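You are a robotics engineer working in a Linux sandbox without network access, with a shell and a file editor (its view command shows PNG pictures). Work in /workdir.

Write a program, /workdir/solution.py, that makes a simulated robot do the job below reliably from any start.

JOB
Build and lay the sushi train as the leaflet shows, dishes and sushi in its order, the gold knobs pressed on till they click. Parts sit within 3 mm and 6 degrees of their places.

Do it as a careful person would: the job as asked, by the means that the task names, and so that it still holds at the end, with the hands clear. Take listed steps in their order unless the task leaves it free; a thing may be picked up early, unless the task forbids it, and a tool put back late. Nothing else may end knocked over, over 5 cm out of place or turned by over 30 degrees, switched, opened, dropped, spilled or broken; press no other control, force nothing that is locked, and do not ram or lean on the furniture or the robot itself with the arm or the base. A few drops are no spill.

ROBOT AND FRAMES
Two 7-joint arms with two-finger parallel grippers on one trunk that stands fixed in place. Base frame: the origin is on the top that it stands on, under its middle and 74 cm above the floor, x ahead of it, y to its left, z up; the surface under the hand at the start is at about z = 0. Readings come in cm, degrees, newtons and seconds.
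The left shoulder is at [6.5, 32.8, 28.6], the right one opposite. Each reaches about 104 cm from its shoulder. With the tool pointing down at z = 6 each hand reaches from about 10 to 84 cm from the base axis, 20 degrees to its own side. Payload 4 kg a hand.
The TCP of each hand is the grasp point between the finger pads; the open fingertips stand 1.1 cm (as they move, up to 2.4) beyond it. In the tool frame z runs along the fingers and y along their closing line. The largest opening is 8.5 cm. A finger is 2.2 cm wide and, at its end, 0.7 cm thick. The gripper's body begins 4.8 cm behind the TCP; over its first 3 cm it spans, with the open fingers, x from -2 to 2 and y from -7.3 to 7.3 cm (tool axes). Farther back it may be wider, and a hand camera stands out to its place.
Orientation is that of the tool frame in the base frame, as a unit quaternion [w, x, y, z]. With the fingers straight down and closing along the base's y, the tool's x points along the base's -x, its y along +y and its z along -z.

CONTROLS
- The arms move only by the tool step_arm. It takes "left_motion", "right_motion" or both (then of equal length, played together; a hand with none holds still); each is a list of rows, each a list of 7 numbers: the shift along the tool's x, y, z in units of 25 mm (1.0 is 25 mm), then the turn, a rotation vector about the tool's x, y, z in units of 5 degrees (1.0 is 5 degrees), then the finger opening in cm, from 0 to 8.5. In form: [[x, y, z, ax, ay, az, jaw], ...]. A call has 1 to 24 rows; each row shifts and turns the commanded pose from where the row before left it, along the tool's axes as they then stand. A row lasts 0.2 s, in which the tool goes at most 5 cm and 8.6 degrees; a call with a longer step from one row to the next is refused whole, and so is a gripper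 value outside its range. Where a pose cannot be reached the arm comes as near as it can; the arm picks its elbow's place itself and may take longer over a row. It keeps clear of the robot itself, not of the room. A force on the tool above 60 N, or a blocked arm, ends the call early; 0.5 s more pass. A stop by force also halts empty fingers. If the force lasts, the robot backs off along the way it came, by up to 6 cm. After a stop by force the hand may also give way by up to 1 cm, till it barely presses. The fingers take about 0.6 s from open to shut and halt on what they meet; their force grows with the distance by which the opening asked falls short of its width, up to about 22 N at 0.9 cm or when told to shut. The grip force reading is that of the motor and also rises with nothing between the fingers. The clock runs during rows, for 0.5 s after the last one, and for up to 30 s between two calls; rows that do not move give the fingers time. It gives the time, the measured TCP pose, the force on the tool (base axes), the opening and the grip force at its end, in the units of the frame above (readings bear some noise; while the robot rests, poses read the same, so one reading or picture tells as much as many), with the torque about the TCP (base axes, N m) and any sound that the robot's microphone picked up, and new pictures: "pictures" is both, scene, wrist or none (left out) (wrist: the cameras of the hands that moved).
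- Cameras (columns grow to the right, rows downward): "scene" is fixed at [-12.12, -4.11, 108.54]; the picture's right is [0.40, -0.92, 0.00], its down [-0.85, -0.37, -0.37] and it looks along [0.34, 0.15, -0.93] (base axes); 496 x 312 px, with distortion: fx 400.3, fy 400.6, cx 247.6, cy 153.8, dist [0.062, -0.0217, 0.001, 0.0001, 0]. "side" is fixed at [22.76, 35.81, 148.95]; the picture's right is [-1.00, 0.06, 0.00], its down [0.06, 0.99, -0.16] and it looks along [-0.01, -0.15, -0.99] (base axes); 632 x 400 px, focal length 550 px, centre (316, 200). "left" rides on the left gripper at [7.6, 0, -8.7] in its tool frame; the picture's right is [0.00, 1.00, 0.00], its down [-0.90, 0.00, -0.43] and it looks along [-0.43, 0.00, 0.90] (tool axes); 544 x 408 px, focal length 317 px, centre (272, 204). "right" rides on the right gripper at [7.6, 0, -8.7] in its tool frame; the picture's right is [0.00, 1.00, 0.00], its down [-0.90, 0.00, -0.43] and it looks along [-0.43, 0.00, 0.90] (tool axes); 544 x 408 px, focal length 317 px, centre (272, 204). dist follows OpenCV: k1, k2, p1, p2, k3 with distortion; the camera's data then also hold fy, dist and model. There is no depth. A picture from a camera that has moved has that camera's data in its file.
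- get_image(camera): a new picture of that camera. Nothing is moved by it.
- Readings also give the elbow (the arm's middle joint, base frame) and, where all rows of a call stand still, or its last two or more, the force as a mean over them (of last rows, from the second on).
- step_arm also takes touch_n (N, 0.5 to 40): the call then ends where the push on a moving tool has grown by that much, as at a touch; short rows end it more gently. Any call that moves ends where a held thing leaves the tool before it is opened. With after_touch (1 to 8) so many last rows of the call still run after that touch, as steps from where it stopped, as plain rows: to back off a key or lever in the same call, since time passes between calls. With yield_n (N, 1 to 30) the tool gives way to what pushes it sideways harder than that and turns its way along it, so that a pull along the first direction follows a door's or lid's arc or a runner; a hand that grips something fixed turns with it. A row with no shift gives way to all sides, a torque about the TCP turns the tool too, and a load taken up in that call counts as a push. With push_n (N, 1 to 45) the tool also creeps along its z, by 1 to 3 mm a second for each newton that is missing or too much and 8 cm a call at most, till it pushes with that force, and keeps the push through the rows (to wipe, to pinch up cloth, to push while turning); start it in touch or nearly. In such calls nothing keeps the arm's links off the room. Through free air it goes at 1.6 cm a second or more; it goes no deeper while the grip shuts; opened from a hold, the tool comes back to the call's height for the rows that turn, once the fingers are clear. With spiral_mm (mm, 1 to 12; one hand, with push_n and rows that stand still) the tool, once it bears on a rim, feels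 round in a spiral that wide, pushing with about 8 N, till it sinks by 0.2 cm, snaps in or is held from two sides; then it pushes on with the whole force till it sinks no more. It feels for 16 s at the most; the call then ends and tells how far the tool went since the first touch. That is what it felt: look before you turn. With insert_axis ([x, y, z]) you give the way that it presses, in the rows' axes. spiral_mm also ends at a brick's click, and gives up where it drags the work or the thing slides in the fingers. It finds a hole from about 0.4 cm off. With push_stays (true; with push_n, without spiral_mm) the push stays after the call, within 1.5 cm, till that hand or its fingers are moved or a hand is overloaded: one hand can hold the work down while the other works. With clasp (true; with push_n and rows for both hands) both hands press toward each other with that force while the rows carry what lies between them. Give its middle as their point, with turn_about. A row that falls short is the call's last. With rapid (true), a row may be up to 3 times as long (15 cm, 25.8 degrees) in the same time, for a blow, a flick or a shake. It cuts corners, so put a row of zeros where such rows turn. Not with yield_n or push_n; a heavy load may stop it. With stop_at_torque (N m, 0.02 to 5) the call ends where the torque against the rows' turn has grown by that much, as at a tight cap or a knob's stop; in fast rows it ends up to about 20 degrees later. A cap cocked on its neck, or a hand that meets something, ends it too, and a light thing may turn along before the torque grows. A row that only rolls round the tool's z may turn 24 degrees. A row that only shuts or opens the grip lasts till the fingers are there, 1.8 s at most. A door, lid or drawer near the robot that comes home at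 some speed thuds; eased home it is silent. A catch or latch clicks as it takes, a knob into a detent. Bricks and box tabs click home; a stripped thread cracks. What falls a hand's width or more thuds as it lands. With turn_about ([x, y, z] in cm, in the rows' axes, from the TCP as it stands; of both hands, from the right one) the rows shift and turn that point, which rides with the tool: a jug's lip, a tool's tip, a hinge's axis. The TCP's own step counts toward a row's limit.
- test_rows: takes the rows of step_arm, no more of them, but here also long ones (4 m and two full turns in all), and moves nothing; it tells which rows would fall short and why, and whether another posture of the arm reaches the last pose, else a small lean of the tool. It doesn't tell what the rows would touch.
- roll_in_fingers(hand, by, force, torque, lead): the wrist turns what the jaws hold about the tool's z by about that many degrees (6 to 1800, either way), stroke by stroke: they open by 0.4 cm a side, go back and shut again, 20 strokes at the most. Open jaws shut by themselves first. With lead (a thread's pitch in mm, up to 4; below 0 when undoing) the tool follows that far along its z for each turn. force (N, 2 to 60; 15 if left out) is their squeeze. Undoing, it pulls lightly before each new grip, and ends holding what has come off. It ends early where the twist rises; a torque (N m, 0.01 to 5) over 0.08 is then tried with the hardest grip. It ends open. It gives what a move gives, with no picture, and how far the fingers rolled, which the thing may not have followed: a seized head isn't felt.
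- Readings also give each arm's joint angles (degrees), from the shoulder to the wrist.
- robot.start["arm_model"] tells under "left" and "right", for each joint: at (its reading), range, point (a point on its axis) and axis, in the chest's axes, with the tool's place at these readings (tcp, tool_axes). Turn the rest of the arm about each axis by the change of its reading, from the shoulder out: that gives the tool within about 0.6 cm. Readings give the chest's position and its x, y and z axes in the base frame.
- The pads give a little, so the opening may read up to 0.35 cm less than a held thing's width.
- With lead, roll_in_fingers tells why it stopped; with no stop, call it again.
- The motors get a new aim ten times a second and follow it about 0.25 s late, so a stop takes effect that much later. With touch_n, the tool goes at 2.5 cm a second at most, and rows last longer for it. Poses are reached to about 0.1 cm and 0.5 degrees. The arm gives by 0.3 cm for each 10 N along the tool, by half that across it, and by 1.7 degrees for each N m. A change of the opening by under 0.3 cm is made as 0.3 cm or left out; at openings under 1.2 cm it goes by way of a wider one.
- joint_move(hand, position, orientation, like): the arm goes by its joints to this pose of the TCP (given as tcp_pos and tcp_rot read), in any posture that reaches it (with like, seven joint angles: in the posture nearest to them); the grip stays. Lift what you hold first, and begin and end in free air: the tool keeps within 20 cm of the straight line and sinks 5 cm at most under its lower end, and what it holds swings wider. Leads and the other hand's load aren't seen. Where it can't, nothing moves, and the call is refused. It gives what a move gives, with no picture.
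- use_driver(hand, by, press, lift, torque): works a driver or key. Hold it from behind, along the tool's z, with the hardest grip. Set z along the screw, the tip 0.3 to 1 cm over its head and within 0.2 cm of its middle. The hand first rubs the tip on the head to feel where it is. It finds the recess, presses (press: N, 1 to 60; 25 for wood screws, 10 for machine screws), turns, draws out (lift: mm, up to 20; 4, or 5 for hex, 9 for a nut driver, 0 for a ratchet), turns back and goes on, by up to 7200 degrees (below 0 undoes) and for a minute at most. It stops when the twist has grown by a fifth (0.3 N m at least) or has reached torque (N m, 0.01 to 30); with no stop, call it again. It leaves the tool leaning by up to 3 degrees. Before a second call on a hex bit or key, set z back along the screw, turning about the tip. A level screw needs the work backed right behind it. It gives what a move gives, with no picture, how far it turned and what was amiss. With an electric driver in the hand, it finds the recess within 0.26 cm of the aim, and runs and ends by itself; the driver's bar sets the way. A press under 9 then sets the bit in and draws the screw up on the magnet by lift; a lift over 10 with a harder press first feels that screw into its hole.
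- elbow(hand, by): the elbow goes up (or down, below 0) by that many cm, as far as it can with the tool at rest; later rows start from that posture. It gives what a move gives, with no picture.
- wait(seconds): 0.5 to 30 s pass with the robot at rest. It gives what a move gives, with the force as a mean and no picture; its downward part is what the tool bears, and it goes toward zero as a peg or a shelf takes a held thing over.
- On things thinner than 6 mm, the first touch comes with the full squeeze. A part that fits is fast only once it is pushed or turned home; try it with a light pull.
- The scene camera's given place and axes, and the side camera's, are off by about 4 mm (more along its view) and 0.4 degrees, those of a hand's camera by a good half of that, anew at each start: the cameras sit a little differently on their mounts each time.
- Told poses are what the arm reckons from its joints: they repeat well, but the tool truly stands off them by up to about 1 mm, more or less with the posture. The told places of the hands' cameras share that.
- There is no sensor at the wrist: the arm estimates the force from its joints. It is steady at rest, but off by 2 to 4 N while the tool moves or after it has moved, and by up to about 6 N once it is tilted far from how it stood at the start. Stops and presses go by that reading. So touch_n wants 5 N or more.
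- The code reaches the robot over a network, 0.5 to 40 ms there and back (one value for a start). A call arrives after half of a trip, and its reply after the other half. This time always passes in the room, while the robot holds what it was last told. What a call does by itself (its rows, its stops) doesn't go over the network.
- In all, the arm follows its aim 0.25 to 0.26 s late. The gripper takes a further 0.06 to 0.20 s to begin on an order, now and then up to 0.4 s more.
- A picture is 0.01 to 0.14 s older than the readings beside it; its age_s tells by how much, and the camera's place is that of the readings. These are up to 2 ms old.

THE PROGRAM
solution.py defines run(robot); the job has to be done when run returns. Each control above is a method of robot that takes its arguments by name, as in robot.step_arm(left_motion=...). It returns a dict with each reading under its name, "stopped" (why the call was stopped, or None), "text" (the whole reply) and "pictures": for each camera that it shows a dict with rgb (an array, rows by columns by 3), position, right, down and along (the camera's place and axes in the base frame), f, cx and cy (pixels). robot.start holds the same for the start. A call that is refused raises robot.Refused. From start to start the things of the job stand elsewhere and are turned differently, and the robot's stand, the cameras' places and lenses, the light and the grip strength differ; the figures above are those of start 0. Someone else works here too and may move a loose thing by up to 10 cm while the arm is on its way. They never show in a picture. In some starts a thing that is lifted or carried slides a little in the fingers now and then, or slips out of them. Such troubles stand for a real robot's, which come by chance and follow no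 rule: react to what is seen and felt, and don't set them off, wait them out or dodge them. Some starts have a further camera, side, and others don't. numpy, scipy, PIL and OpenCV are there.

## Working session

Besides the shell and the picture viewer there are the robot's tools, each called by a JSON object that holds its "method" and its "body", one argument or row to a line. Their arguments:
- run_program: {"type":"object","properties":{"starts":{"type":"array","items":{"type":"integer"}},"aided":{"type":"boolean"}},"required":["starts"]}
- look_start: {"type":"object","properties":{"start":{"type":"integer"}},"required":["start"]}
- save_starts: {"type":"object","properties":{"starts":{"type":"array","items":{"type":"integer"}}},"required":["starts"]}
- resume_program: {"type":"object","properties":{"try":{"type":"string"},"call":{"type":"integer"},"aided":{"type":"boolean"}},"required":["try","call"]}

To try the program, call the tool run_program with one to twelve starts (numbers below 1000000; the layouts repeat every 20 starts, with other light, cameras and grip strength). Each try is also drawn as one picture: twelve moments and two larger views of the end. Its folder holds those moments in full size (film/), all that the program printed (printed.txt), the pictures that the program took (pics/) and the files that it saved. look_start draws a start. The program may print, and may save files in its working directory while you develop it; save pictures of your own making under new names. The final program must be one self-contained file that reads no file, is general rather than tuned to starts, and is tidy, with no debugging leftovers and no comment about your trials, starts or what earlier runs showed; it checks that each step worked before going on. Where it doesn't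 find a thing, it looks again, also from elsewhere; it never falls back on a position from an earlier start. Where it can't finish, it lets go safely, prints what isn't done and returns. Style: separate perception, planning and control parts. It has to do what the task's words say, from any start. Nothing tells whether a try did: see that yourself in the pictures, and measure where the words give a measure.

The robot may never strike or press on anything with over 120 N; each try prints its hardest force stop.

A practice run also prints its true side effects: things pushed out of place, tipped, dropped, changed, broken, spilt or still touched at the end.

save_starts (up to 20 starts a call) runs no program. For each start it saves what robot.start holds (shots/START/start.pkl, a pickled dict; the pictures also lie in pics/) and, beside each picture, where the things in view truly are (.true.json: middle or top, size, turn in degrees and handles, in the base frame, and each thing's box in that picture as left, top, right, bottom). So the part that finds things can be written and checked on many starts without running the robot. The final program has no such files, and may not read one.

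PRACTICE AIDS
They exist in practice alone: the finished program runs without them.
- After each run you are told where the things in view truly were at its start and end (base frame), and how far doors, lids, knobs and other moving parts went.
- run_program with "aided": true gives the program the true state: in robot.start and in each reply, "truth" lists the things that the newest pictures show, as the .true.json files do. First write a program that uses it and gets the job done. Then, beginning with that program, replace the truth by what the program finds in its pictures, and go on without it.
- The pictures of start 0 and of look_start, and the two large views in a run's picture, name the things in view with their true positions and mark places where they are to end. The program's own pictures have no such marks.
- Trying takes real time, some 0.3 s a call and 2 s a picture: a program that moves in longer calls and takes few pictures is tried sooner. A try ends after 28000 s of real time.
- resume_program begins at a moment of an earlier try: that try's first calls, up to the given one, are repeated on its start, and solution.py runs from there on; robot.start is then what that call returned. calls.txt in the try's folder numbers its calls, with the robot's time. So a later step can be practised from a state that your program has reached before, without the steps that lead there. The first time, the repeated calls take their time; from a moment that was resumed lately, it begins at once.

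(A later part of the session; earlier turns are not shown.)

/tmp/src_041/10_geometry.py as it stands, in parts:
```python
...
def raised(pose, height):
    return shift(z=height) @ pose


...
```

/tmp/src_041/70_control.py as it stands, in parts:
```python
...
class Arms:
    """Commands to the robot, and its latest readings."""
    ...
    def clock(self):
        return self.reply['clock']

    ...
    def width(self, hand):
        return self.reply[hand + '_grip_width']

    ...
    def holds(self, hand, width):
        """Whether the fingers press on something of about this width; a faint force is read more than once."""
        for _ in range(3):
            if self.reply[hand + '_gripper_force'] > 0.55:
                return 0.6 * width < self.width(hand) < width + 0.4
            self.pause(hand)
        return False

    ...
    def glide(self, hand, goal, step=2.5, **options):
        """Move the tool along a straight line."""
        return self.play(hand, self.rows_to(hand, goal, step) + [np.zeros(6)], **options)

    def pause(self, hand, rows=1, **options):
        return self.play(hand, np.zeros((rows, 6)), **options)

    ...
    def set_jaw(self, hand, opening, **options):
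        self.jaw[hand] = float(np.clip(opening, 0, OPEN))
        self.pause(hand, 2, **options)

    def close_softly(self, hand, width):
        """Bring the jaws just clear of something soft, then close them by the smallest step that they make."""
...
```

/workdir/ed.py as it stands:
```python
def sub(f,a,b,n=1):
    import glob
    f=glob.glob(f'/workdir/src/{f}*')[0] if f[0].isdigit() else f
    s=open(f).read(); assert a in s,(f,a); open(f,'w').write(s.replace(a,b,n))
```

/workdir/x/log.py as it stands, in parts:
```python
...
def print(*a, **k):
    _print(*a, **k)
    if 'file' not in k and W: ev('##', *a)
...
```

```bash
cd /workdir && cat src/70_control.py
```

```text
# ======================================================================================
# Control: moving the arms and the grippers
# ======================================================================================

class Arms:
    """Commands to the robot, and its latest readings."""

    def __init__(self, robot):
        self.robot, self.reply = robot, dict(robot.start)
        self.jaw = {hand: OPEN for hand in HANDS}
        self.barred, self.trail = ({hand: [] for hand in HANDS} for _ in range(2))
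        self.sounds = ''

    def call(self, control, **arguments):
        try:
            reply = getattr(self.robot, control)(**arguments)
        except self.robot.Refused as refusal:
            raise Setback(f'{control} was refused: {refusal}')
        self.reply.update(reply)
        self.sounds += ' ' + str(reply.get('heard') or '')
        return reply['stopped']

    def clock(self):
        return self.reply['clock']

    def tool(self, hand):
        w, x, y, z = self.reply[hand + '_tcp_rot']
        return shift(*self.reply[hand + '_tcp_pos']) @ spin(Rotation.from_quat([x, y, z, w]).as_rotvec(degrees=True))

    def joints(self, hand):
        return np.array(self.reply[hand + '_joint angles'], float)

    def width(self, hand):
        return self.reply[hand + '_grip_width']

    def height(self, hand):
        return self.reply[hand + '_tcp_pos'][2]

    def holds(self, hand, width):
        """Whether the fingers press on something of about this width; a faint force is read more than once."""
        for _ in range(3):
            if self.reply[hand + '_gripper_force'] > 0.55:
                return 0.6 * width < self.width(hand) < width + 0.4
            self.pause(hand)
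        return False

    def play(self, hand, rows, **options):
        """Send rows of a shift and a turn in the tool's axes; tells why they were stopped, if they were."""
        rows = [[*map(float, np.r_[row[:3] / 2.5, row[3:] / 5]), float(self.jaw[hand])] for row in np.array(rows)]
        return self.call('step_arm', **{hand + '_motion': rows}, **options)

    def rows_to(self, hand, goal, step):
        start = self.tool(hand)
        way, twist = origin(goal) - origin(start), rotation_between(start, goal)
        count = int(np.clip(np.ceil(max(np.linalg.norm(way) / step, np.linalg.norm(twist) / 7)), 1, 23))
        return [np.r_[way @ (start @ spin(twist * k / count))[:3, :3], twist] / count for k in range(count)]

    def glide(self, hand, goal, step=2.5, **options):
        """Move the tool along a straight line."""
        return self.play(hand, self.rows_to(hand, goal, step) + [np.zeros(6)], **options)

    def pause(self, hand, rows=1, **options):
        return self.play(hand, np.zeros((rows, 6)), **options)

    def lower(self, hand, goal, step=0.15, force=5.0, **options):
        """Move towards a pose until the hand feels a touch; tells how far above the pose it stopped."""
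        self.glide(hand, goal, step, touch_n=force, **options)
        return self.height(hand) - goal[2, 3]

    def swing(self, stance):
        """Move by the joints into a stance."""
        x, y, z, w = Rotation.from_matrix(stance.tool[:3, :3]).as_quat().tolist()
        try:
            stopped = self.call('joint_move', hand=stance.hand, position=origin(stance.tool).tolist(),
                                orientation=[w, x, y, z], like=stance.joints.tolist())
        except Setback as refusal:
            stopped = refusal
        if stopped:
            self.bar(stance)
            raise Barred(f'the {stance.hand} arm did not get there: {stopped}')
        self.trail[stance.hand].append(stance)

    def bar(self, stance):
        """Note a posture that has not worked, so that it is not planned again."""
        self.barred[stance.hand].append(stance.joints)

    def set_jaw(self, hand, opening, **options):
        self.jaw[hand] = float(np.clip(opening, 0, OPEN))
        self.pause(hand, 2, **options)

    def close_softly(self, hand, width):
        """Bring the jaws just clear of something soft, then close them by the smallest step that they make."""
        aim = clear = width + 0.17
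        for _ in range(6):
            self.set_jaw(hand, aim + 0.5)
            self.set_jaw(hand, aim)
            if abs(self.width(hand) - clear) < 0.055:
                self.set_jaw(hand, self.width(hand) - 0.24)
                return
            aim += 0.7 * (clear - self.width(hand))
```

```bash
cd /workdir && cat src/75_skills.py
```

```text
# ======================================================================================
# Control: looking, picking and placing
# ======================================================================================

SURVEYS = (((10, 33), (-12, 33), (-13, 4), (13, 9)),
           ((0, 43), (-18, 19), (0, 0), (15, 22)),
           ((-20, 40), (-22, 3), (-2, 18), (16, 42)))
TRIAL_OFFSETS = np.array([(0, 0), (1, 0), (-1, 0), (0, 0.9), (0, -0.9), (2, 0), (-2, 0), (1, 0.9), (-1, -0.9),
                          (1, -0.9), (-1, 0.9), (3, 0), (-3, 0), (0, 1.8), (0, -1.8), (4.3, 0), (-4.3, 0)]) * 0.14


class Worker:
    """The skills of the two hands. Each leaves the hands in free air, also when it fails."""

    def __init__(self, robot, scene):
        self.scene, self.arms = scene, Arms(robot)
        self.eyes = Eyes(self.arms, scene)
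        self.planner = Planner(scene, self.arms, self.parked_joints)
        self.router = Planner(scene, self.arms, self.arms.joints)
        self.parkings, self.last_hand, self.surveys, self.doubts = {}, HANDS[0], cycle(SURVEYS), []
        self.grasp = self.gripped = None

    # ---- getting about

    def parked_joints(self, hand):
        return self.parkings[hand].joints if hand in self.parkings else None

    def move(self, stance):
        """Swing along a clear route, with whatever the hand holds."""
        arms, grasp, spheres = self.arms, self.grasp, hand_spheres(self.arms.width(stance.hand))
        if grasp and grasp.hand == stance.hand:
            for node in self.router.route(stance, np.vstack([spheres, load_spheres(grasp.part.kind, grasp.hold)])):
                for stage in in_stages(arms.joints(stance.hand), node):
                    try:
                        arms.swing(stage)
                    finally:
                        self.check_hold()
        else:
            for node in self.router.route(stance, spheres):
                arms.swing(node)

    def park(self, hand):
        self.parkings[hand] = self.planner.parking(hand)
        if distance(self.arms.tool(hand), self.parkings[hand].tool) > 1:
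            self.move(self.parkings[hand])

    def go(self, stance):
        """Get the other hand out of the way, then move."""
        self.park(other(stance.hand))
        self.last_hand = stance.hand
        self.move(stance)

    def rise(self, hand, height=HOVER, **options):
        self.arms.glide(hand, raised(self.arms.tool(hand), height), 1.5, **options)

    def come_down(self, hand):
        """Lower a hand to working height; a high one draws back first, as its wrist may reach over a shelf."""
        x, _, z = origin(self.arms.tool(hand))
        if z > 30 and x > 26:
            self.arms.glide(hand, shift(26 - x) @ self.arms.tool(hand), touch_n=12)
        self.rise(hand, min(24 - z, 0), touch_n=12, pictures='scene')

    # ---- looking

    def shoot(self, hand):
        self.arms.pause(hand, pictures='wrist')
        return self.eyes.shot(hand)

    def look(self, stance):
        self.go(stance)
        return self.eyes.note(self.shoot(stance.hand))

    def survey(self, hands):
        """Shots from well above each hand's half of the board, from other places than the last time."""
        targets = next(self.surveys)
        for hand in hands:
            for x, y in targets:
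                target = apply(self.scene.board, [x, SIDE[hand] * y, BOARD_TOP])
                for _ in range(2):
                    try:
                        self.go(self.planner.viewpoint(target, 29, (hand,), 8, (160, 180, 200)))
                    except Setback:
                        continue
                    yield self.shoot(hand)
                    break

    def get_to_know_site(self):
        """Find the board, then look the whole work place over with both hands."""
        arms, eyes = self.arms, self.eyes
        shots = [eyes.shot(hand) for hand in HANDS]
        found = eyes.overview()
        for hand in HANDS:
            self.come_down(hand)
        for _ in range(3):
            if found or eyes.overview():
                break
            for hand in HANDS:
                arms.glide(hand, shift(0, 6 * SIDE[hand]) @ arms.tool(hand), pictures='scene', touch_n=10)
        else:
            raise Setback('the green board is not seen')
        for _ in SURVEYS:
            shots += self.survey(HANDS[::-1])
            try:
                return eyes.learn_site(shots)
            except Setback as setback:
                print(f'looking again, as {setback}')
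        raise Setback('the work place is not recognised')

    def search(self, near=None):
        """Look for the parts whose place is unknown: first round a point, then all over."""
        eyes = self.eyes
        eyes.find(CLEAR)
        if near is not None and eyes.missing():
            self.arms.set_jaw(self.last_hand, OPEN)
            self.look(self.planner.viewpoint(np.r_[near[:2], BOARD_TOP], 27, best_slant=5))
            eyes.reconsider(CLEAR)
        for _ in SURVEYS:
            if eyes.missing():
                for shot in self.survey((self.last_hand, other(self.last_hand))):
                    eyes.note(shot)
                    eyes.find(CLEAR)
                    if not eyes.missing():
                        return
                eyes.reconsider(FOUND)
                eyes.find(FAINT)

    def inspect(self, part):
        """Look closely at a part from two sides, to tell how it lies."""
        centre, reach = origin(part.pose), 17 + 4 * (part.radius > 3)
        first = self.planner.viewpoint(centre, reach, best_slant=25, part=part)
        sights = [self.look(first)]
        if part.pose is not None:
            seen_from = centre - origin(sights[0].view.camera)
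            second = self.planner.viewpoint(centre, reach, (first.hand,), 35, apart=[seen_from], part=part)
            sights.append(self.look(second))
        if part.pose is None:
            raise Setback(f'the {part.name} is not where it was seen')
        self.eyes.inspect(part, sights)

    # ---- picking

    def pick(self, grasp, lift=HOVER):
        """Take a part, after a last look from right above it."""
        arms, part, hand = self.arms, grasp.part, grasp.hand
        arms.set_jaw(hand, grasp.opening)
        sight = self.look(grasp.hover)
        planned = raised(grasp.hover.tool, -HOVER) @ grasp.hold
        sights = self.eyes.sights[-3:] if tilt_of(planned) > 1 else [sight]
        pose = None if part.pose is None else self.eyes.track(part, planned, sights)
        if pose is None:
            part.pose, self.eyes.sights = None, [sight]
            raise Setback(f'the {part.name} is not where it was seen')
        if distance(pose, planned) > 0.7:
            part.pose, part.inspected = pose, False
            raise Setback(f'the {part.name} is a little off from where it was seen')
        tool = pose @ inverse(grasp.hold)
        self.eyes.forget()
        arms.glide(hand, raised(tool, min(HOVER - 0.5, 3.5)), 1.5)
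        self.close_on(grasp, tool, raised(tool, HOVER))
        self.rise(hand, lift)
        self.check_hold()

    def close_on(self, grasp, tool, retreat):
        """Bring the open fingers round a part and close them; if that fails, go back."""
        arms, part, hand = self.arms, grasp.part, grasp.hand
        part.inspected = False
        blocked = arms.glide(hand, tool, 0.4, touch_n=7) and distance(arms.tool(hand), tool) > 0.2
        if not blocked:
            if part.kind.squeeze:
                arms.set_jaw(hand, grasp.width - part.kind.squeeze)
            else:
                arms.close_softly(hand, grasp.width)
            self.gripped = self.shoot(hand)
            if arms.holds(hand, grasp.width) and arms.width(hand) < grasp.width - 0.3:
                self.eyes.rule_out(part, part.pose)
            elif arms.holds(hand, grasp.width):
                miss = inverse(arms.tool(hand)) @ tool
                hold = shift(miss[0, 3], 0, miss[2, 3]) @ turn('y', rotation_between(np.eye(4), miss)[1]) @ grasp.hold
                self.grasp, part.pose = grasp._replace(hold=hold), None
                return
            arms.set_jaw(hand, grasp.opening)
        arms.glide(hand, retreat, 1.5)
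        arms.bar(grasp.hover)
        raise Setback(f'the fingers {"were blocked at" if blocked else "missed"} the {part.name}')

    def check_hold(self):
        grasp = self.grasp
        if not self.arms.holds(grasp.hand, grasp.width):
            self.grasp = None
            self.eyes.forget()
            raise Setback(f'the {grasp.part.name} has slipped out of the fingers')

    # ---- placing

    def carry(self, placements, rise):
        """Take the held part to a stance above the best placement that the arm gets to."""
        for _ in range(4):
            stance = self.planner.delivery(self.grasp, placements, rise)
            try:
                self.go(stance)
                return stance
            except Barred as barred:
                print(f'trying another posture, as {barred}')
        raise Setback('the arm does not get to the place')

    def release(self, pose, lift=HOVER):
        """Let go of the held part, which should then be at a pose, and lift the hand clear."""
        grasp, self.grasp = self.grasp, None
        self.arms.set_jaw(grasp.hand, max(grasp.width + RELEASE, 1.5))
        grasp.part.pose = levelled(grasp.part.kind, pose)
        self.eyes.forget()
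        self.rise(grasp.hand, lift)

    def set_down(self, placements):
        """Put the held part down on the board."""
        grasp, arms = self.grasp, self.arms
        tool = raised(self.carry(placements, HOVER).tool, -HOVER)
        if not arms.glide(grasp.hand, raised(tool, 1.2), 0.8, touch_n=8):
            arms.lower(grasp.hand, raised(tool, -0.1 if grasp.part.is_food else -0.5))
        pose = tool @ grasp.hold
        if tilt_of(pose) < 45:
            pose = shift(*pose[:2, 3], BOARD_TOP + grasp.part.kind.height / 2) @ turn('z', heading_of(pose[:3, 0]))
        self.release(pose)

    def hand_over(self):
        """Pass the sign from the hand that holds it by its edges to the other, which takes it by its faces."""
        arms, given = self.arms, self.grasp
        part, giver, taker, width = given.part, given.hand, other(given.hand), SIGN.grips[0].width
        offer, hold = self.planner.handover(given)
        self.go(offer)
        pose = arms.tool(giver) @ given.hold
        arms.set_jaw(taker, width + 2.5)
        hover = self.router.stance(taker, (pose @ inverse(hold) @ shift(z=-HOVER))[None])
        try:
            part.pose = pose
            self.move(hover)
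            part.pose = None
            seen = Judge(part, [self.eyes.note(self.shoot(taker))], self.scene, origin(pose)).polished(pose)
            self.check_hold()
            if seen.quality > FOUND:
                pose = seen.pose
            self.close_on(Grasp(part, taker, hold, width, width + 2.5, hover), pose @ inverse(hold), hover.tool)
            arms.set_jaw(giver, given.width + 1.6)
            arms.glide(giver, arms.tool(giver) @ shift(z=-HOVER), 1.5)
            part.pose = pose
            self.park(giver)
        finally:
            part.pose = None
        self.check_hold()

    def draw_out(self, part):
        """Press lightly on a part with the shut fingers and draw it into the open."""
        arms, (stance, way) = self.arms, self.planner.dragging(part)
        hand, top = stance.hand, raised(stance.tool, -HOVER)
        arms.set_jaw(hand, 0)
        self.go(stance)
        arms.glide(hand, raised(top, 1.2), 1.0, touch_n=8)
        arms.lower(hand, raised(top, -0.5))
        arms.glide(hand, shift(*way) @ arms.tool(hand), 0.3, push_n=6)
        self.rise(hand)
        arms.set_jaw(hand, OPEN)
        part.pose, part.inspected, part.dragged = shift(*way) @ part.pose, False, True
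        self.eyes.forget()

    def set_upright(self, part):
        """Stand a part up on a free spot of the board, or at least bring it a step nearer to that."""
        near, placements = origin(part.pose), None
        try:
            if part.kind is SIGN and tilt_of(part.pose) > 45 and self.scene.level(near) <= BOARD_TOP:
                grasp = self.planner.grasp(part, end_grips(SIGN, POST_Y), spares=SPARES[:1 + part.dragged])
            else:
                grasp, placements = self.planner.righting(part)
        except NoWay:
            return self.draw_out(part)
        self.pick(grasp)
        if placements is None:
            self.hand_over()
        self.set_down(placements or self.planner.restings(part, near))

    def feel_in(self, stance, seat, travel):
        """Lower the held part into the mouth of its place; where it meets the rim, try a little beside."""
        arms, hand = self.arms, stance.hand
        bite, ways = min(travel + 0.3, 1.2), turn('z', heading_of(seat[:3, 1]) - 90)[:3, :2]
        for offset in TRIAL_OFFSETS[:None if travel > 1 else 7]:
            aim = shift(*ways @ offset) @ seat
            arms.glide(hand, raised(aim, travel + 0.45), 0.6, touch_n=8)
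            depth = bite - arms.lower(hand, raised(aim, travel - bite))
            self.check_hold()
            if depth > min(travel / 2, 0.75):
                return aim
            self.rise(hand, 0.4)
        arms.glide(hand, raised(seat, travel + 2))
        arms.bar(stance)
        raise Setback(f'the {self.grasp.part.name} does not go into its place')

    def aim(self, stance):
        """Look at the held part and at the base below it; tells by what the base differs from the plan.

        A part that has slid in the fingers is to be gripped anew, except for a post, which would not stand alone.
        """
        grasp, planned = self.grasp, self.scene.base
        part, shot = grasp.part, self.shoot(stance.hand)
        self.check_hold()
        slide = part.kind is not POST and part.regrips < 3 and self.eyes.slide_of(grasp, self.gripped, shot)
        if slide:
            part.regrips += 1
            if slide > 0.6:
                self.grasp = grasp._replace(hold=inverse(shot.tool) @ raised(shot.tool @ grasp.hold, -slide))
                self.rise(stance.hand, slide)
            raise Setback(f'the {part.name} has slid in the fingers')
        self.eyes.fit_base(self.eyes.note(shot, placed(shot.tool @ grasp.hold, part.kind.solids)))
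        return self.scene.base @ inverse(planned)

    def fit(self, step):
        """Pick a part up and put it into its place on the base."""
        arms, scene, part = self.arms, self.scene, step.part
        rise = max(step.travel, 0.5) + 2.5
        beside = distance(part.pose, scene.base @ step.place) < step.travel + 1
        grasp = self.planner.grasp(part, part.kind.grips, fittings(part.kind, scene.base @ step.place), rise)
        self.pick(grasp, max(HOVER, rise * beside))
        stance = self.carry(fittings(part.kind, scene.base @ step.place), rise)
        hand, seat = stance.hand, self.aim(stance) @ raised(stance.tool, -rise)
        arms.sounds = ''
        if step.travel:
            seat = self.feel_in(stance, seat, step.travel)
        if arms.height(hand) > seat[2, 3] + 1.2:
            arms.glide(hand, raised(seat, 0.9), 0.6, touch_n=8)
        if part.kind is KNOB:
            arms.lower(hand, raised(seat, -0.5), force=14)
        elif part.is_food or step.travel > 1:
            arms.lower(hand, raised(seat, 0.0 if part.is_food else -0.3))
        self.check_hold()
        self.release(scene.base @ step.place, max(HOVER, rise - part.kind.height / 2))

    def press_home(self, knob):
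        """Press a knob down on its post with the shut fingers, ever more firmly, until it has clicked."""
        arms, hand = self.arms, self.last_hand
        top = apply(knob.pose, [0, 0, KNOB.height / 2 + fingertip(0)])
        tool = shift(*top) @ turn('z', heading_of(arms.tool(hand)[:3, 1]) - 90) @ DOWN
        for force in (30, 36, 40):
            if 'snap' not in arms.sounds:
                arms.set_jaw(hand, 0)
                arms.glide(hand, raised(tool, 1.2), 1.0, touch_n=8)
                arms.lower(hand, raised(tool, -force / 14), 0.18, force)
                arms.glide(hand, raised(tool, 3.0))
        if 'snap' not in arms.sounds:
            self.doubts.append(f'the {knob.name} was pressed, but did not click')

    # ---- checking

    def sits(self, step, sight, leeway=0.0):
        """Whether a sight shows a part in its place; if it shows the part beside that, its pose is corrected."""
        part, goal = step.part, self.scene.base @ step.place
        pose = self.eyes.seen_at(part, goal, sight)
        part.inspected = pose is not None
        if pose is None:
            return False
        twist = abs(wrap(heading_of(pose[:3, 0]) - heading_of(goal[:3, 0]))) * part.is_food
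        fits = distance(pose, goal) < step.slack + leeway and twist < 4 + 20 * leeway
        part.pose = goal if fits else pose
        return fits

    def look_at_base(self, spot, reach, **options):
        sight = self.look(self.planner.viewpoint(apply(self.scene.base, spot), reach, **options))
        self.eyes.fit_base(sight)
        return sight

    def check_place(self, step):
        """See whether a part that was just let go sits in its place."""
        step.part.done = True
        sight = self.eyes.note(self.shoot(self.last_hand))
        self.eyes.fit_base(sight)
        if not self.sits(step, sight):
            self.check_closely(step)

    def check_closely(self, step):
        """Look at a part's place from another side; if the part is not seen to stand there, find out how it lies."""
        part, goal = step.part, self.scene.base @ step.place
        seen_from = origin(goal) - origin(self.eyes.sights[-1].view.camera)
        sight = self.look_at_base(origin(step.place), 16 + part.radius, apart=[seen_from], part=part)
        part.done = self.sits(step, sight)
        if part.done or part.inspected:
            return
        try:
            self.inspect(part)
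            part.done = distance(part.pose, goal) < step.slack + 0.15 and tilt_of(part.pose) < 8
        except Setback:
            self.search(origin(goal))
            if part.pose is None:
                part.done = True
                self.doubts.append(f'the {part.name} was put in its place, but is not seen there')
        if part.done:
            part.pose = goal

    def review(self, steps):
        """Look the work over from in front, and closely at whatever leaves a doubt; the posts are hidden by now."""
        sights = []
        for y in (7, -7):
            sights.append((self.look_at_base([-2, y, 8], 23, best_slant=25), self.scene.base))
        for step in (step for step in steps if step.part.kind is not POST):
            sights.sort(key=lambda pair: distance(pair[0].view.camera, step.part.pose))
            for sight, self.scene.base in sights:
                if self.sits(step, sight, 0.12):
                    break
            else:
                self.check_closely(step)

    def put_aside(self):
        """Set down whatever is held, the way it is held."""
        if self.grasp:
            self.check_hold()
            grasp, tool = self.grasp, self.arms.tool(self.grasp.hand)
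            try:
                self.set_down(self.planner.restings(grasp.part, origin(tool)))
            except NoWay:
                self.set_down(self.planner.restings(grasp.part, origin(tool), (DOWN @ grasp.hold)[2, :3]))

    def withdraw(self):
        """Let go safely and take both hands clear."""
        for action in (self.put_aside, self.put_straight_down, lambda: self.park(self.last_hand),
                       lambda: self.park(other(self.last_hand))):
            try:
                action()
            except Setback as setback:
                print(f'while withdrawing: {setback}')

    def put_straight_down(self):
        if self.grasp:
            hand, tool = self.grasp.hand, self.arms.tool(self.grasp.hand)
            self.arms.lower(hand, moved_to(tool, [*tool[:2, 3], 2.5]), 0.5)
            self.release(self.arms.tool(hand) @ self.grasp.hold)
```

```bash
cd /workdir && cat src/80_job.py; ls runs/041_start1017; cat runs/041_start1017/printed.txt; sed -n 540,625p runs/041_start1017/calls.txt | cut -c1-200
```

```text
# ======================================================================================
# The job
# ======================================================================================

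Step = namedtuple('Step', 'part place travel slack')
Step.__doc__ = """place: the part's final pose in the base's frame; travel: how far it slides in to get there;
slack: how far off it may be seen to sit."""

MENU = (('red', 'egg'), ('blue', 'carrot'), ('white', 'roll'), ('green', 'beetroot'), ('black', 'cucumber'))
POST_TOP, DISH_FLOOR = DECK_TOP + POST.height, 7.0
ATTEMPTS, SECONDS_PER_STEP, ROUNDS = 20, 900, 3


def leaflet_steps():
    """The leaflet's steps in their order; its dishes and sushi run from left to right."""
    def step(name, kind, spot, foot, mouth, slack=1.0):
        return Step(Part(name, kind), shift(*spot, foot + kind.height / 2) @ turn('z', 90), mouth - foot, slack)

    posts = (('left', (0, POST_Y)), ('right', (0, -POST_Y)))
    steps = [step('soy flask', FLASK, (0, 0), DECK_TOP, DECK_TOP + 0.4)]
    steps += [step(f'{side} post', POST, spot, DECK_TOP, SOCKET_TOP) for side, spot in posts]
    steps += [step(f'{side} sleeve', SLEEVE, spot, SOCKET_TOP, POST_TOP) for side, spot in posts]
    steps += [step('sign', SIGN, (0, 0), SOCKET_TOP + SLEEVE.height, POST_TOP)]
    steps += [step(f'{side} knob', KNOB, spot, POST_TOP - 1.2, POST_TOP) for side, spot in posts]
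    for (paint, _), seat in zip(MENU, SEATS):
        steps.append(step(f'{paint} dish', dish_kind(paint), seat, BELT_TOP, SEAT_TOP, 0.27))
    for (_, sushi), seat in zip(MENU, SEATS):
        kind = ROLL if sushi == 'roll' else nigiri_kind(sushi)
        steps.append(step(f'{sushi} sushi', kind, seat, DISH_FLOOR, DISH_FLOOR, 0.21))
    return steps


def advance(worker, step):
    """Do the next thing that brings a part nearer to its place."""
    part = step.part
    if not part.inspected:
        worker.inspect(part)
    elif tilt_of(part.pose) > 1:
        worker.set_upright(part)
    else:
        try:
            worker.fit(step)
        except NoWay:
            if worker.grasp:
                raise
            worker.set_upright(part)
            return
        if part.kind is KNOB:
            worker.press_home(part)
        worker.check_place(step)


def carry_out(worker, step):
    """Work at a step until it is seen to be done, or the attempts or the time are used up."""
    part, near, dead_ends, begun = step.part, None, 0, worker.arms.clock()
    for _ in range(ATTEMPTS):
        if part.done or worker.arms.clock() > begun + SECONDS_PER_STEP:
            break
        try:
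            worker.put_aside()
            if worker.eyes.missing():
                worker.search(near)
            if part.pose is None:
                raise Setback(f'the {part.name} is not found')
            near = origin(part.pose)
            advance(worker, step)
        except Setback as setback:
            print(f'{part.name}: {setback}')
            if part.pose is None:
                near = origin(worker.arms.tool(worker.last_hand))
            elif isinstance(setback, NoWay):
                part.inspected, dead_ends = False, dead_ends + 1
                if dead_ends % 3 == 0:
                    worker.eyes.rule_out(part, part.pose)
    if not part.done:
        raise Setback(f'the {part.name} could not be put in its place')


def run(robot):
    scene, steps = Scene(), leaflet_steps()
    scene.parts = [step.part for step in steps]
    worker = Worker(robot, scene)
    try:
        worker.get_to_know_site()
        for _ in range(ROUNDS):
            for step in steps:
                carry_out(worker, step)
            worker.review(steps)
            if all(part.done for part in scene.parts):
                break
    except Exception as trouble:
        print(f'giving up: {trouble!r}')
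    if scene.board is not None:
        worker.withdraw()
    undone = [part.name for part in scene.parts if not part.done]
    for doubt in worker.doubts:
        print(doubt)
    print('not done: ' + ', '.join(undone) if undone else 'the sushi train is built and laid')
calls.txt
film
film.png
pics
printed.txt
solution.py
right sleeve: the right sleeve has slid in the fingers
carrot sushi: the carrot sushi has slid in the fingers
roll sushi: the fingers missed the roll sushi
roll sushi: the fingers missed the roll sushi
roll sushi: the fingers missed the roll sushi
roll sushi: the fingers missed the roll sushi
roll sushi: the fingers missed the roll sushi
roll sushi: the fingers missed the roll sushi
roll sushi: the fingers missed the roll sushi
roll sushi: the fingers missed the roll sushi
roll sushi: the fingers missed the roll sushi
giving up: Setback('the roll sushi could not be put in its place')
not done: roll sushi, beetroot sushi, cucumber sushi
540 1085.8 s step_arm
541 1086.9 s step_arm
542 1088.0 s step_arm
543 1089.1 s step_arm
544 1090.3 s step_arm
545 1091.4 s step_arm
546 1092.5 s step_arm
547 1093.6 s step_arm
548 1094.8 s step_arm
549 1095.9 s step_arm
550 1097.0 s step_arm
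551 1097.7 s step_arm
552 1098.5 s step_arm
553 1099.2 s step_arm
554 1099.9 s step_arm
555 1100.6 s step_arm
556 1101.3 s step_arm
557 1102.1 s step_arm
558 1103.2 s step_arm
559 1104.7 s step_arm
560 1107.5 s joint_move
561 1109.0 s joint_move
562 1110.6 s joint_move
563 1114.7 s joint_move
564 1117.6 s joint_move
565 1118.3 s step_arm
566 1125.2 s joint_move
567 1125.9 s step_arm
568 1128.2 s step_arm
569 1131.6 s joint_move
570 1133.7 s joint_move
571 1134.4 s step_arm
572 1135.4 s step_arm
573 1137.9 s step_arm
574 1139.0 s step_arm
575 1140.2 s step_arm
576 1141.3 s step_arm
577 1142.4 s step_arm
578 1143.5 s step_arm
579 1144.7 s step_arm
580 1145.8 s step_arm
581 1146.9 s step_arm
582 1148.0 s step_arm
583 1149.1 s step_arm
584 1150.3 s step_arm
585 1151.4 s step_arm
586 1152.1 s step_arm
587 1152.8 s step_arm
588 1153.6 s step_arm
589 1154.3 s step_arm
590 1155.0 s step_arm
591 1155.7 s step_arm
592 1156.5 s step_arm
593 1157.8 s step_arm
594 1159.3 s step_arm
595 1161.5 s joint_move
596 1166.5 s joint_move
597 1167.2 s step_arm
598 1171.9 s joint_move
599 1172.7 s step_arm
600 1175.0 s step_arm
601 1178.4 s joint_move
602 1180.1 s joint_move
603 1180.8 s step_arm
604 1181.8 s step_arm
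605 1184.3 s step_arm
606 1185.4 s step_arm
607 1186.6 s step_arm
608 1187.5 s step_arm
609 1188.6 s step_arm
610 1189.7 s step_arm
611 1190.8 s step_arm
612 1192.0 s step_arm
613 1193.1 s step_arm
614 1194.2 s step_arm
615 1195.3 s step_arm
616 1196.5 s step_arm
617 1197.6 s step_arm
618 1198.3 s step_arm
619 1199.0 s step_arm
620 1199.8 s step_arm
621 1200.5 s step_arm
622 1201.2 s step_arm
623 1201.9 s step_arm
624 1202.6 s step_arm
625 1203.8 s step_arm
```

```bash
cd /workdir && cat x/p159.py; cat x/rollloop.py; cat x/resume.py; cat mont.py; cat build.sh; ls runs/041_start1017/pics | tail -80 | tr '\n' ' '
```

```text
def run(robot):
    a = Arms(robot); h = 'right'; a.jaw[h] = 2.29 - 0.32
    def show(t, r=None): print(t, a.reply['clock'], a.width(h), a.reply[h + '_gripper_force'], r, a.reply.get('heard'), [(t['centre'], t['tilt']) for t in a.reply.get('truth') or [] if 'carrot' in t['name']])
    show('start')
    show('rise', a.glide(h, raised(a.tool(h), 5), 1.5))
    for k in range(3): show('pause', a.pause(h))
    for k in range(3): show('pause', a.pause(h, pictures='wrist'))
    a.set_jaw(h, OPEN, pictures='wrist'); show('open')
def run(robot):
    s = robot.start
    h = min(('left', 'right'), key=lambda h: s.get(h + '_grip_width', 9)); T = [s['clock']]
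    def J(j, n=1, rz=0, **k):
        r = robot.step_arm(**{h + '_motion': [[0] * 5 + [rz, j]] * n}, **k); dt = r['clock'] - T[0]; T[0] = r['clock']
        return dt, r[h + '_grip_width'], r[h + '_gripper_force'], bool(r['stopped'])
    for p, d, n, steps in PRE:
        out = []
        for k in range(n):
            J(3.3); r = J(p, 2); a = r
            for _ in range(steps): ask = a[1] - d; a = J(ask, 2)
            b = J(ask)
            out.append(f"{r[1]}{'*' * (r[2] > .3)}>{a[1]}/{a[2]},{b[2]}" + '!' * (a[3] or b[3]) + 'L' * (a[0] > 1.65))
            if b[2] < .4 and b[1] < 1.6: print(*out); return
        print(p, d, ' '.join(out))
    J(3.3)
def _resumed(self):
    L = []
    with open(f'/workdir/runs/{RESUME[0]}/log.pkl', 'rb') as f:
        for _ in range(RESUME[1] + 1): p = pickle.load(f)
    sc = self.scene; sc.board, sc.base, sc.leaflet = p['board'], p['base'], p['leaflet']
    self.eyes.mounts, self.eyes.gains = p['mounts'], p['gains']
    for part, (name, pose, done) in zip(sc.parts, p['poses']):
        part.pose, part.done = pose, done
    self.last_hand = p['hand']
    for h in HANDS: self.arms.jaw[h] = self.arms.width(h)
    RESUME[2](self)
Worker.get_to_know_site = _resumed
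import cv2, numpy as np, sys
def mont(files, cols, scale=1.0, out='v/m.png', crop=None):
    ims=[]
    for f in files:
        im=cv2.imread(f) if isinstance(f,str) else f
        if im is None: continue
        if crop: im=im[crop[1]:crop[3],crop[0]:crop[2]]
        im=cv2.resize(im,None,fx=scale,fy=scale,interpolation=cv2.INTER_CUBIC if scale>1 else cv2.INTER_AREA)
        ims.append(im)
    h=max(i.shape[0] for i in ims); w=max(i.shape[1] for i in ims)
    rows=(len(ims)+cols-1)//cols
    M=np.zeros((rows*h,cols*w,3),np.uint8)
    for k,i in enumerate(ims):
        M[k//cols*h:k//cols*h+i.shape[0],k%cols*w:k%cols*w+i.shape[1]]=i
    cv2.imwrite(out,M)
if __name__=='__main__':
    mont(sys.argv[4:],int(sys.argv[2]),float(sys.argv[3]),sys.argv[1])
#!/bin/bash
cd /workdir; python3 - "$@" <<'P'
import glob,sys
files=sorted(glob.glob('src/[0-9]*.py'))+sys.argv[1:]
open('solution.py','w').write('\n\n\n'.join(open(f).read().strip('\n') for f in files)+'\n')
P
python3 -c "import solution"
544_right.json 544_right.png 546_right.json 546_right.png 550_right.json 550_right.png 565_right.json 565_right.png 577_right.json 577_right.png 579_right.json 579_right.png 586_right.json 586_right.png 602_right.json 602_right.png 616_right.json 616_right.png 618_right.json 618_right.png 622_right.json 622_right.png 637_right.json 637_right.png 649_right.json 649_right.png 651_right.json 651_right.png 655_right.json 655_right.png 670_right.json 670_right.png 681_right.json 681_right.png 684_right.json 684_right.png 688_right.json 688_right.png 703_right.json 703_right.png 714_right.json 714_right.png 716_right.json 716_right.png 722_right.json 722_right.png 737_right.json 737_right.png 750_right.json 750_right.png 752_right.json 752_right.png 758_right.json 758_right.png 773_right.json 773_right.png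 785_right.json 785_right.png 787_right.json 787_right.png 791_right.json 791_right.png 807_right.json 807_right.png 818_right.json 818_right.png 820_right.json 820_right.png 826_right.json 826_right.png 842_right.json 842_right.png 855_right.json 855_right.png 857_right.json 857_right.png 863_right.json 863_right.png 871_right.json 871_right.png 
```

```bash
cd /workdir && cat > x/p1017.py <<'E'
def run(robot):
    a = Arms(robot); h = 'right'; a.jaw[h] = a.width(h)
    print('start', a.width(h), a.reply[h + '_gripper_force'], a.reply[h + '_tcp_pos'])
    a.pause(h, pictures='wrist')
    def J(j):
        a.set_jaw(h, j); return f"{j:.2f}>{a.width(h)}/{a.reply[h + '_gripper_force']}"
    aim = clear = 1.87
    for _ in range(6):
        print(J(aim + 0.5), J(aim))
        aim += 0.7 * (clear - a.width(h))
    print('fixed asks')
    for aim in (2.0, 1.95, 1.9, 1.87, 1.84, 1.8):
        print(*[J(aim + up) + ' ' + J(aim) + ' |' for up in (0.5, 0.8, 1.2)])
    a.pause(h, pictures='wrist')
E
./build.sh x/p1017.py && grep -n "ROLL" src/35_part_model.py; python3 mont.py v/m.png 3 1.0 runs/041_start1017/pics/{565,577,579,586,602,622}_right.png
```

```text
92:ROLL = Kind('roll', 1.5,
```

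View /workdir/v/m.png

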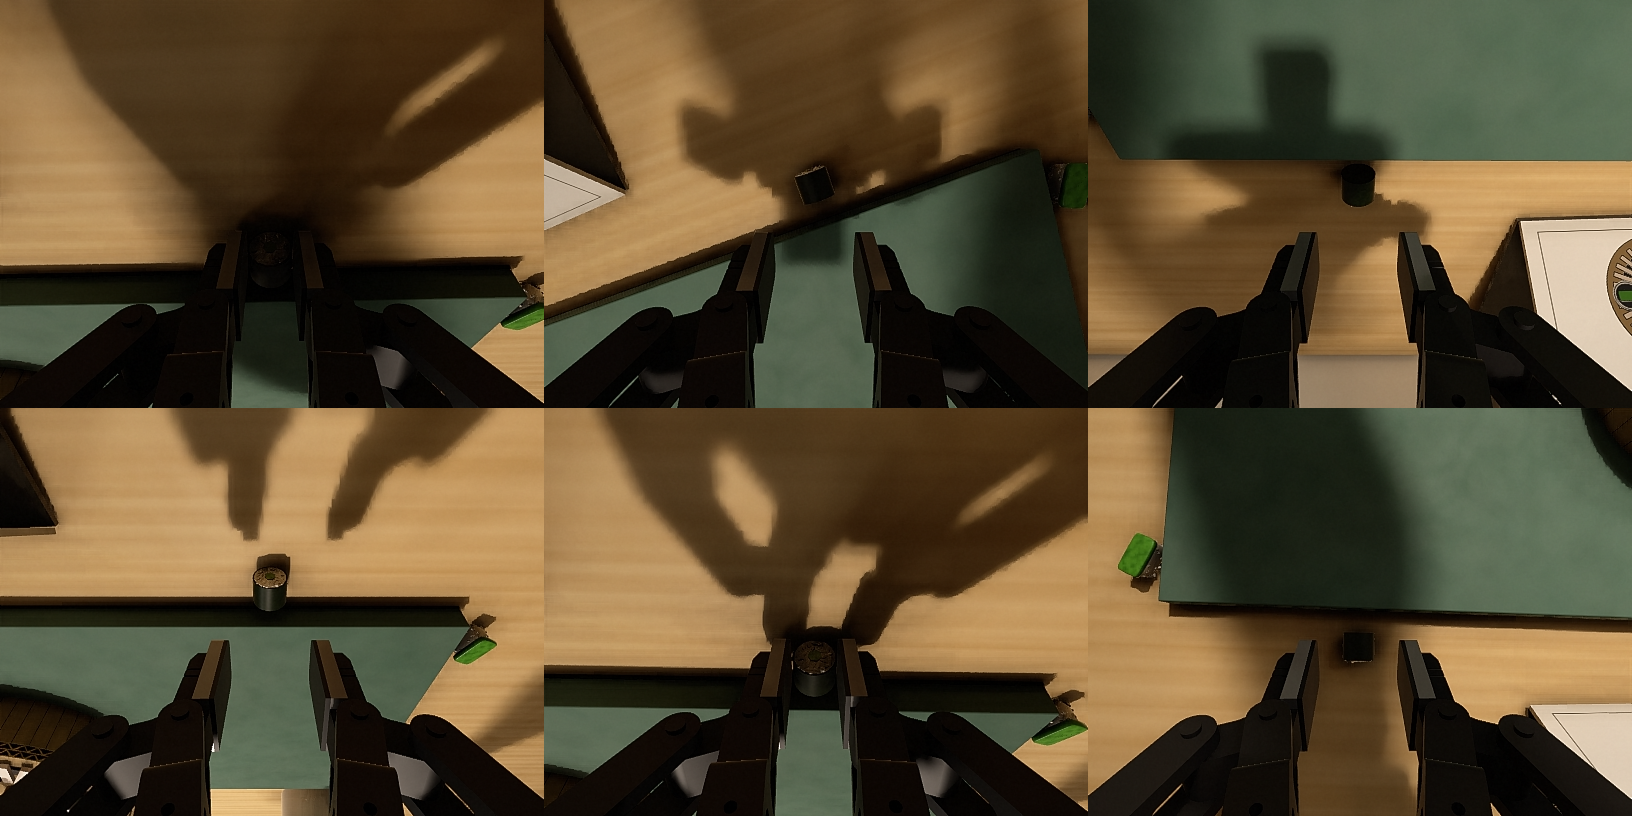

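{"method": "resume_program", "body": {
  "try": "041_start1017",
  "call": 573
}}

```text
start 1017: the program ran to its end; ended at 1193 s after 50 calls; force stops 0; side effects: none; picture: runs/042_start1017/film.png
truly, at the start (base frame, cm): mini soy flask middle [11.9, 20.0, 1.8], turned 149.0 degrees; sign post middle [31.8, 35.5, 7.1], turned -90.0 degrees; red post sleeve middle [25.5, 38.9, 3.2], turned 29.0 degrees; sign post middle [31.8, 29.3, 7.1], turned -90.0 degrees; red post sleeve middle [28.8, 42.8, 0.9], turned -166.0 degrees; slip-on sushi sign middle [25.1, 32.6, 4.0], turned -180.0 degrees; red footed dish middle [39.8, -33.8, 2.4], turned -18.0 degrees; egg nigiri middle [26.8, -39.2, 0.6], turned 1.0 degrees; blue footed dish middle [15.0, -35.5, 2.4], turned 142.0 degrees; carrot nigiri middle [42.4, 3.9, 2.5], turned -82.0 degrees; white footed dish middle [41.6, -20.2, 2.4], turned 51.0 degrees; seaweed roll middle [45.9, -26.7, 0.9], turned -90.0 degrees; green footed dish middle [19.2, -28.2, 2.4], turned 154.0 degrees; beetroot nigiri middle [38.8, -4.5, 2.5], turned 172.0 degrees; black footed dish middle [13.1, -14.9, 1.7], turned -58.0 degrees; cucumber nigiri middle [41.2, -39.5, 0.8], turned 156.0 degrees
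truly, at the end (base frame, cm): mini soy flask middle [28.8, 1.0, 7.5], turned 89.0 degrees; sign post middle [28.8, 8.8, 11.1], turned 164.0 degrees; red post sleeve middle [28.8, 8.8, 9.0], turned -124.0 degrees; sign post middle [28.8, -6.8, 11.1], turned -104.0 degrees; red post sleeve middle [28.8, -6.8, 9.0], turned 155.0 degrees; slip-on sushi sign middle [28.8, 1.0, 12.8], turned 90.0 degrees; red footed dish middle [28.8, 13.8, 6.9], turned 132.0 degrees; egg nigiri middle [28.8, 13.6, 7.8], turned 90.0 degrees; blue footed dish middle [23.7, 7.0, 6.9], turned -8.0 degrees; carrot nigiri middle [23.7, 7.1, 7.8], turned -90.0 degrees; white footed dish middle [23.6, 1.1, 6.9], turned 171.0 degrees; seaweed roll middle [45.9, -26.9, 0.9], turned -89.0 degrees; green footed dish middle [23.6, -5.1, 6.9], turned 19.0 degrees; beetroot nigiri middle [38.8, -4.5, 2.5], turned 172.0 degrees; black footed dish middle [28.9, -11.8, 6.9], turned -48.0 degrees; gold post knob middle [28.8, 8.8, 16.4], turned -22.0 degrees
start 3.33 0.1 [47.37, -26.81, 2.86]
2.37>2.42/0.0 1.87>1.93/0.2
2.33>2.31/0.0 1.83>1.78/0.0
2.39>2.42/0.1 1.89>1.93/0.0
2.35>2.31/0.1 1.85>1.78/0.0
2.41>2.42/0.1 1.91>1.93/0.0
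2.37>2.42/0.0 1.87>1.93/0.0
fixed asks
2.50>2.52/0.1 2.00>1.99/0.0 | 2.80>2.8/0.1 2.00>1.99/0.0 | 3.20>3.18/0.0 2.00>1.99/0.1 |
2.45>2.42/0.1 1.95>1.93/0.1 | 2.75>2.8/0.1 1.95>1.93/0.0 | 3.15>3.18/0.1 1.95>1.93/0.1 |
2.40>2.42/0.0 1.90>1.93/0.0 | 2.70>2.73/0.1 1.90>1.93/0.1 | 3.10>3.11/0.0 1.90>1.93/0.1 |
2.37>2.42/0.1 1.87>1.93/0.0 | 2.67>2.73/0.0 1.87>1.93/0.0 | 3.07>3.11/0.1 1.87>1.93/0.1 |
2.34>2.31/0.2 1.84>1.78/0.1 | 2.64>2.59/0.2 1.84>1.78/0.1 | 3.04>3.01/0.1 1.84>1.78/0.0 |
2.30>2.31/0.1 1.80>1.78/0.1 | 2.60>2.59/0.1 1.80>1.78/0.0 | 3.00>3.01/0.0 1.80>1.78/0.1 |
```

```bash
cd /workdir && cat > x/p1017.py <<'E'
def run(robot):
    a = Arms(robot); h = 'right'; a.jaw[h] = a.width(h)
    def J(j):
        t = a.clock(); a.set_jaw(h, j)
        return f"{j:.2f}>{a.width(h)}/{a.reply[h + '_gripper_force']}" + 'L' * (a.clock() - t > 1.6)
    def F():
        a.pause(h); return f"{a.width(h)}/{a.reply[h + '_gripper_force']}"
    for first, ask in ((1.9, 1.69), (1.9, 1.66), (1.9, 1.63), (1.9, 1.60), (1.9, 1.57), (2.0, 1.69), (2.0, 1.63), (2.4, 1.62)):
        for k in range(3):
            J(2.4)
            print(J(first), J(ask), F(), F(), end=' | ')
        print()
    J(3.3)
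E
./build.sh x/p1017.py && echo built; grep -h "soft" runs/0*/events.txt | awk '{$1="";print}' | sort | uniq -c | sort -k3 | head -60
```

```text
built
      1  soft 1.59 1.6
      3  soft 1.6 1.6
      4  soft 1.6 1.64
      2  soft 1.61 1.61
      1  soft 1.61 1.63
      1  soft 1.61 1.64
      1  soft 1.61 1.65
      1  soft 1.6300000000000001 1.61
      1  soft 1.6300000000000001 1.63
      2  soft 1.6300000000000001 1.64
      1  soft 1.6300000000000001 1.65
      3  soft 1.6300000000000001 1.66
      7  soft 1.64 1.64
      2  soft 1.64 1.65
      1  soft 1.64 1.68
      5  soft 1.65 1.63
      5  soft 1.65 1.64
      4  soft 1.65 1.65
      3  soft 1.65 1.68
      1  soft 1.67 1.64
      1  soft 1.67 1.65
      1  soft 1.67 1.68
      1  soft 1.68 1.67
      2  soft 1.68 1.68
      1  soft 1.8349999999999997 1.8
```

{"method": "resume_program", "body": {
  "try": "041_start1017",
  "call": 573
}}

```text
start 1017: the program ran to its end; ended at 1251 s after 121 calls; force stops 0; side effects: train seaweed broken; picture: runs/043_start1017/film.png
truly, at the start (base frame, cm): mini soy flask middle [11.9, 20.0, 1.8], turned 149.0 degrees; sign post middle [31.8, 35.5, 7.1], turned -90.0 degrees; red post sleeve middle [25.5, 38.9, 3.2], turned 29.0 degrees; sign post middle [31.8, 29.3, 7.1], turned -90.0 degrees; red post sleeve middle [28.8, 42.8, 0.9], turned -166.0 degrees; slip-on sushi sign middle [25.1, 32.6, 4.0], turned -180.0 degrees; red footed dish middle [39.8, -33.8, 2.4], turned -18.0 degrees; egg nigiri middle [26.8, -39.2, 0.6], turned 1.0 degrees; blue footed dish middle [15.0, -35.5, 2.4], turned 142.0 degrees; carrot nigiri middle [42.4, 3.9, 2.5], turned -82.0 degrees; white footed dish middle [41.6, -20.2, 2.4], turned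 51.0 degrees; seaweed roll middle [45.9, -26.7, 0.9], turned -90.0 degrees; green footed dish middle [19.2, -28.2, 2.4], turned 154.0 degrees; beetroot nigiri middle [38.8, -4.5, 2.5], turned 172.0 degrees; black footed dish middle [13.1, -14.9, 1.7], turned -58.0 degrees; cucumber nigiri middle [41.2, -39.5, 0.8], turned 156.0 degrees
truly, at the end (base frame, cm): mini soy flask middle [28.8, 1.0, 7.5], turned 89.0 degrees; red post sleeve middle [28.8, 8.8, 9.0], turned -124.0 degrees; red post sleeve middle [28.8, -6.8, 9.0], turned 155.0 degrees; slip-on sushi sign middle [28.8, 1.0, 12.8], turned 90.0 degrees; red footed dish middle [28.8, 13.8, 6.9], turned 132.0 degrees; egg nigiri middle [28.8, 13.6, 7.8], turned 90.0 degrees; blue footed dish middle [23.7, 7.0, 6.9], turned -8.0 degrees; carrot nigiri middle [23.7, 7.1, 7.8], turned -90.0 degrees; white footed dish middle [23.6, 1.1, 6.9], turned 171.0 degrees; seaweed roll middle [45.8, -26.9, 0.9], turned -87.0 degrees; green footed dish middle [23.6, -5.1, 6.9], turned 19.0 degrees; beetroot nigiri middle [38.8, -4.5, 2.5], turned 172.0 degrees; black footed dish middle [28.9, -11.8, 6.9], turned -48.0 degrees; gold post knob middle [28.8, 8.8, 16.4], turned -22.0 degrees; gold post knob middle [28.8, -6.8, 16.4], turned -92.0 degrees; sushi train leaflet middle [57.5, 4.7, 13.3], turned -87.0 degrees
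1.90>1.93/0.0 1.69>1.65/1.2 1.65/1.4 1.65/1.0 | 1.90>1.96/0.1 1.69>1.68/0.4 1.68/0.7 1.68/1.4 | 1.90>1.89/0.0 1.69>1.89/0.0 1.89/0.0 1.89/0.0 | 
1.90>1.89/0.0 1.66>1.65/1.3 1.65/1.2 1.65/0.9 | 1.90>1.93/0.2 1.66>1.65/0.9 1.65/0.9 1.65/0.7 | 1.90>1.96/0.2 1.66>1.68/0.7 1.68/1.3 1.68/0.6 | 
1.90>1.89/0.0 1.63>1.65/1.5 1.65/1.4 1.65/0.9 | 1.90>1.93/0.0 1.63>1.68/1.0 1.68/1.1 1.68/0.6 | 1.90>1.96/0.0 1.63>1.68/0.9 1.68/0.5 1.68/0.1 | 
1.90>1.89/0.0 1.60>1.65/1.7 1.65/1.2 1.65/0.8 | 1.90>1.93/0.0 1.60>1.68/1.8 1.65/0.9 1.65/1.7 | 1.90>1.93/0.0 1.60>1.33/21.3 1.65/0.1 1.65/0.0 | 
1.90>1.93/0.0 1.57>1.65/0.0 1.65/0.0 1.65/0.0 | 1.90>1.93/0.1 1.57>1.65/0.1 1.65/0.2 1.65/0.1 | 1.90>1.93/0.1 1.57>1.65/0.0 1.65/0.0 1.65/0.0 | 
2.00>2.03/0.1 1.69>1.71/0.0 1.71/0.2 1.71/0.1 | 2.00>2.03/0.0 1.69>1.71/0.1 1.71/0.0 1.71/0.1 | 2.00>2.03/0.1 1.69>1.71/0.1 1.71/0.1 1.71/0.1 | 
2.00>2.03/0.1 1.63>1.65/0.1 1.65/0.2 1.65/0.1 | 2.00>2.03/0.1 1.63>1.65/0.0 1.65/0.0 1.65/0.1 | 2.00>2.03/0.1 1.63>1.65/0.1 1.65/0.0 1.65/0.0 | 
2.40>2.45/0.0 1.62>1.65/0.1 1.65/0.0 1.65/0.0 | 2.40>2.45/0.1 1.62>1.65/0.0 1.65/0.0 1.65/0.0 | 2.40>2.45/0.0 1.62>1.65/0.0 1.65/0.0 1.65/0.0 |
```

```bash
cd /workdir && python3 - <<'E'
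from ed import sub
sub('70', '''        """Bring the jaws just clear of something soft, then close them by the smallest step that they make."""
        aim = clear = width + 0.17
        for _ in range(6):
            self.set_jaw(hand, aim + 0.5)
            self.set_jaw(hand, aim)
            if abs(self.width(hand) - clear) < 0.055:
                self.set_jaw(hand, self.width(hand) - 0.24)
                return
''', '''        """Bring the jaws just clear of something soft, then close them by the smallest step that they make.

        The jaws come to rest at certain openings only, so more and more leeway is given, first on the gentle side.
        """
        aim = clear = width + 0.17
        for under, over in [(0.055, 0.055)] * 2 + [(0.055, 0.075)] * 3 + [(0.055, 0.105)] * 3 + [(0.095, 0.105)] * 3:
            self.set_jaw(hand, aim + 0.5)
            self.set_jaw(hand, aim)
            if -under < self.width(hand) - clear < over:
                self.set_jaw(hand, min(self.width(hand) - 0.24, width - 0.02))
                return
''')
E
cat > x/p1017.py <<'E'
def run(robot):
    a = Arms(robot); h = 'right'; a.jaw[h] = a.width(h)
    tool = a.tool(h)
    for k in range(8):
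        t = a.clock(); a.close_softly(h, 1.7)
        out = [f'{a.clock() - t:.1f}s ask {a.jaw[h]:.2f}', a.width(h), a.reply[h + '_gripper_force'], a.holds(h, 1.7)]
        a.glide(h, raised(tool, 3), 1.5); out += [a.width(h), a.reply[h + '_gripper_force'], a.holds(h, 1.7)]
        if k == 0: a.pause(h, pictures='wrist')
        a.glide(h, tool, 0.5); out += [a.width(h), a.reply[h + '_gripper_force'], a.holds(h, 1.7)]
        print(*out); a.set_jaw(h, 3.3)
E
./build.sh x/p1017.py && echo built
```

```text
built
```

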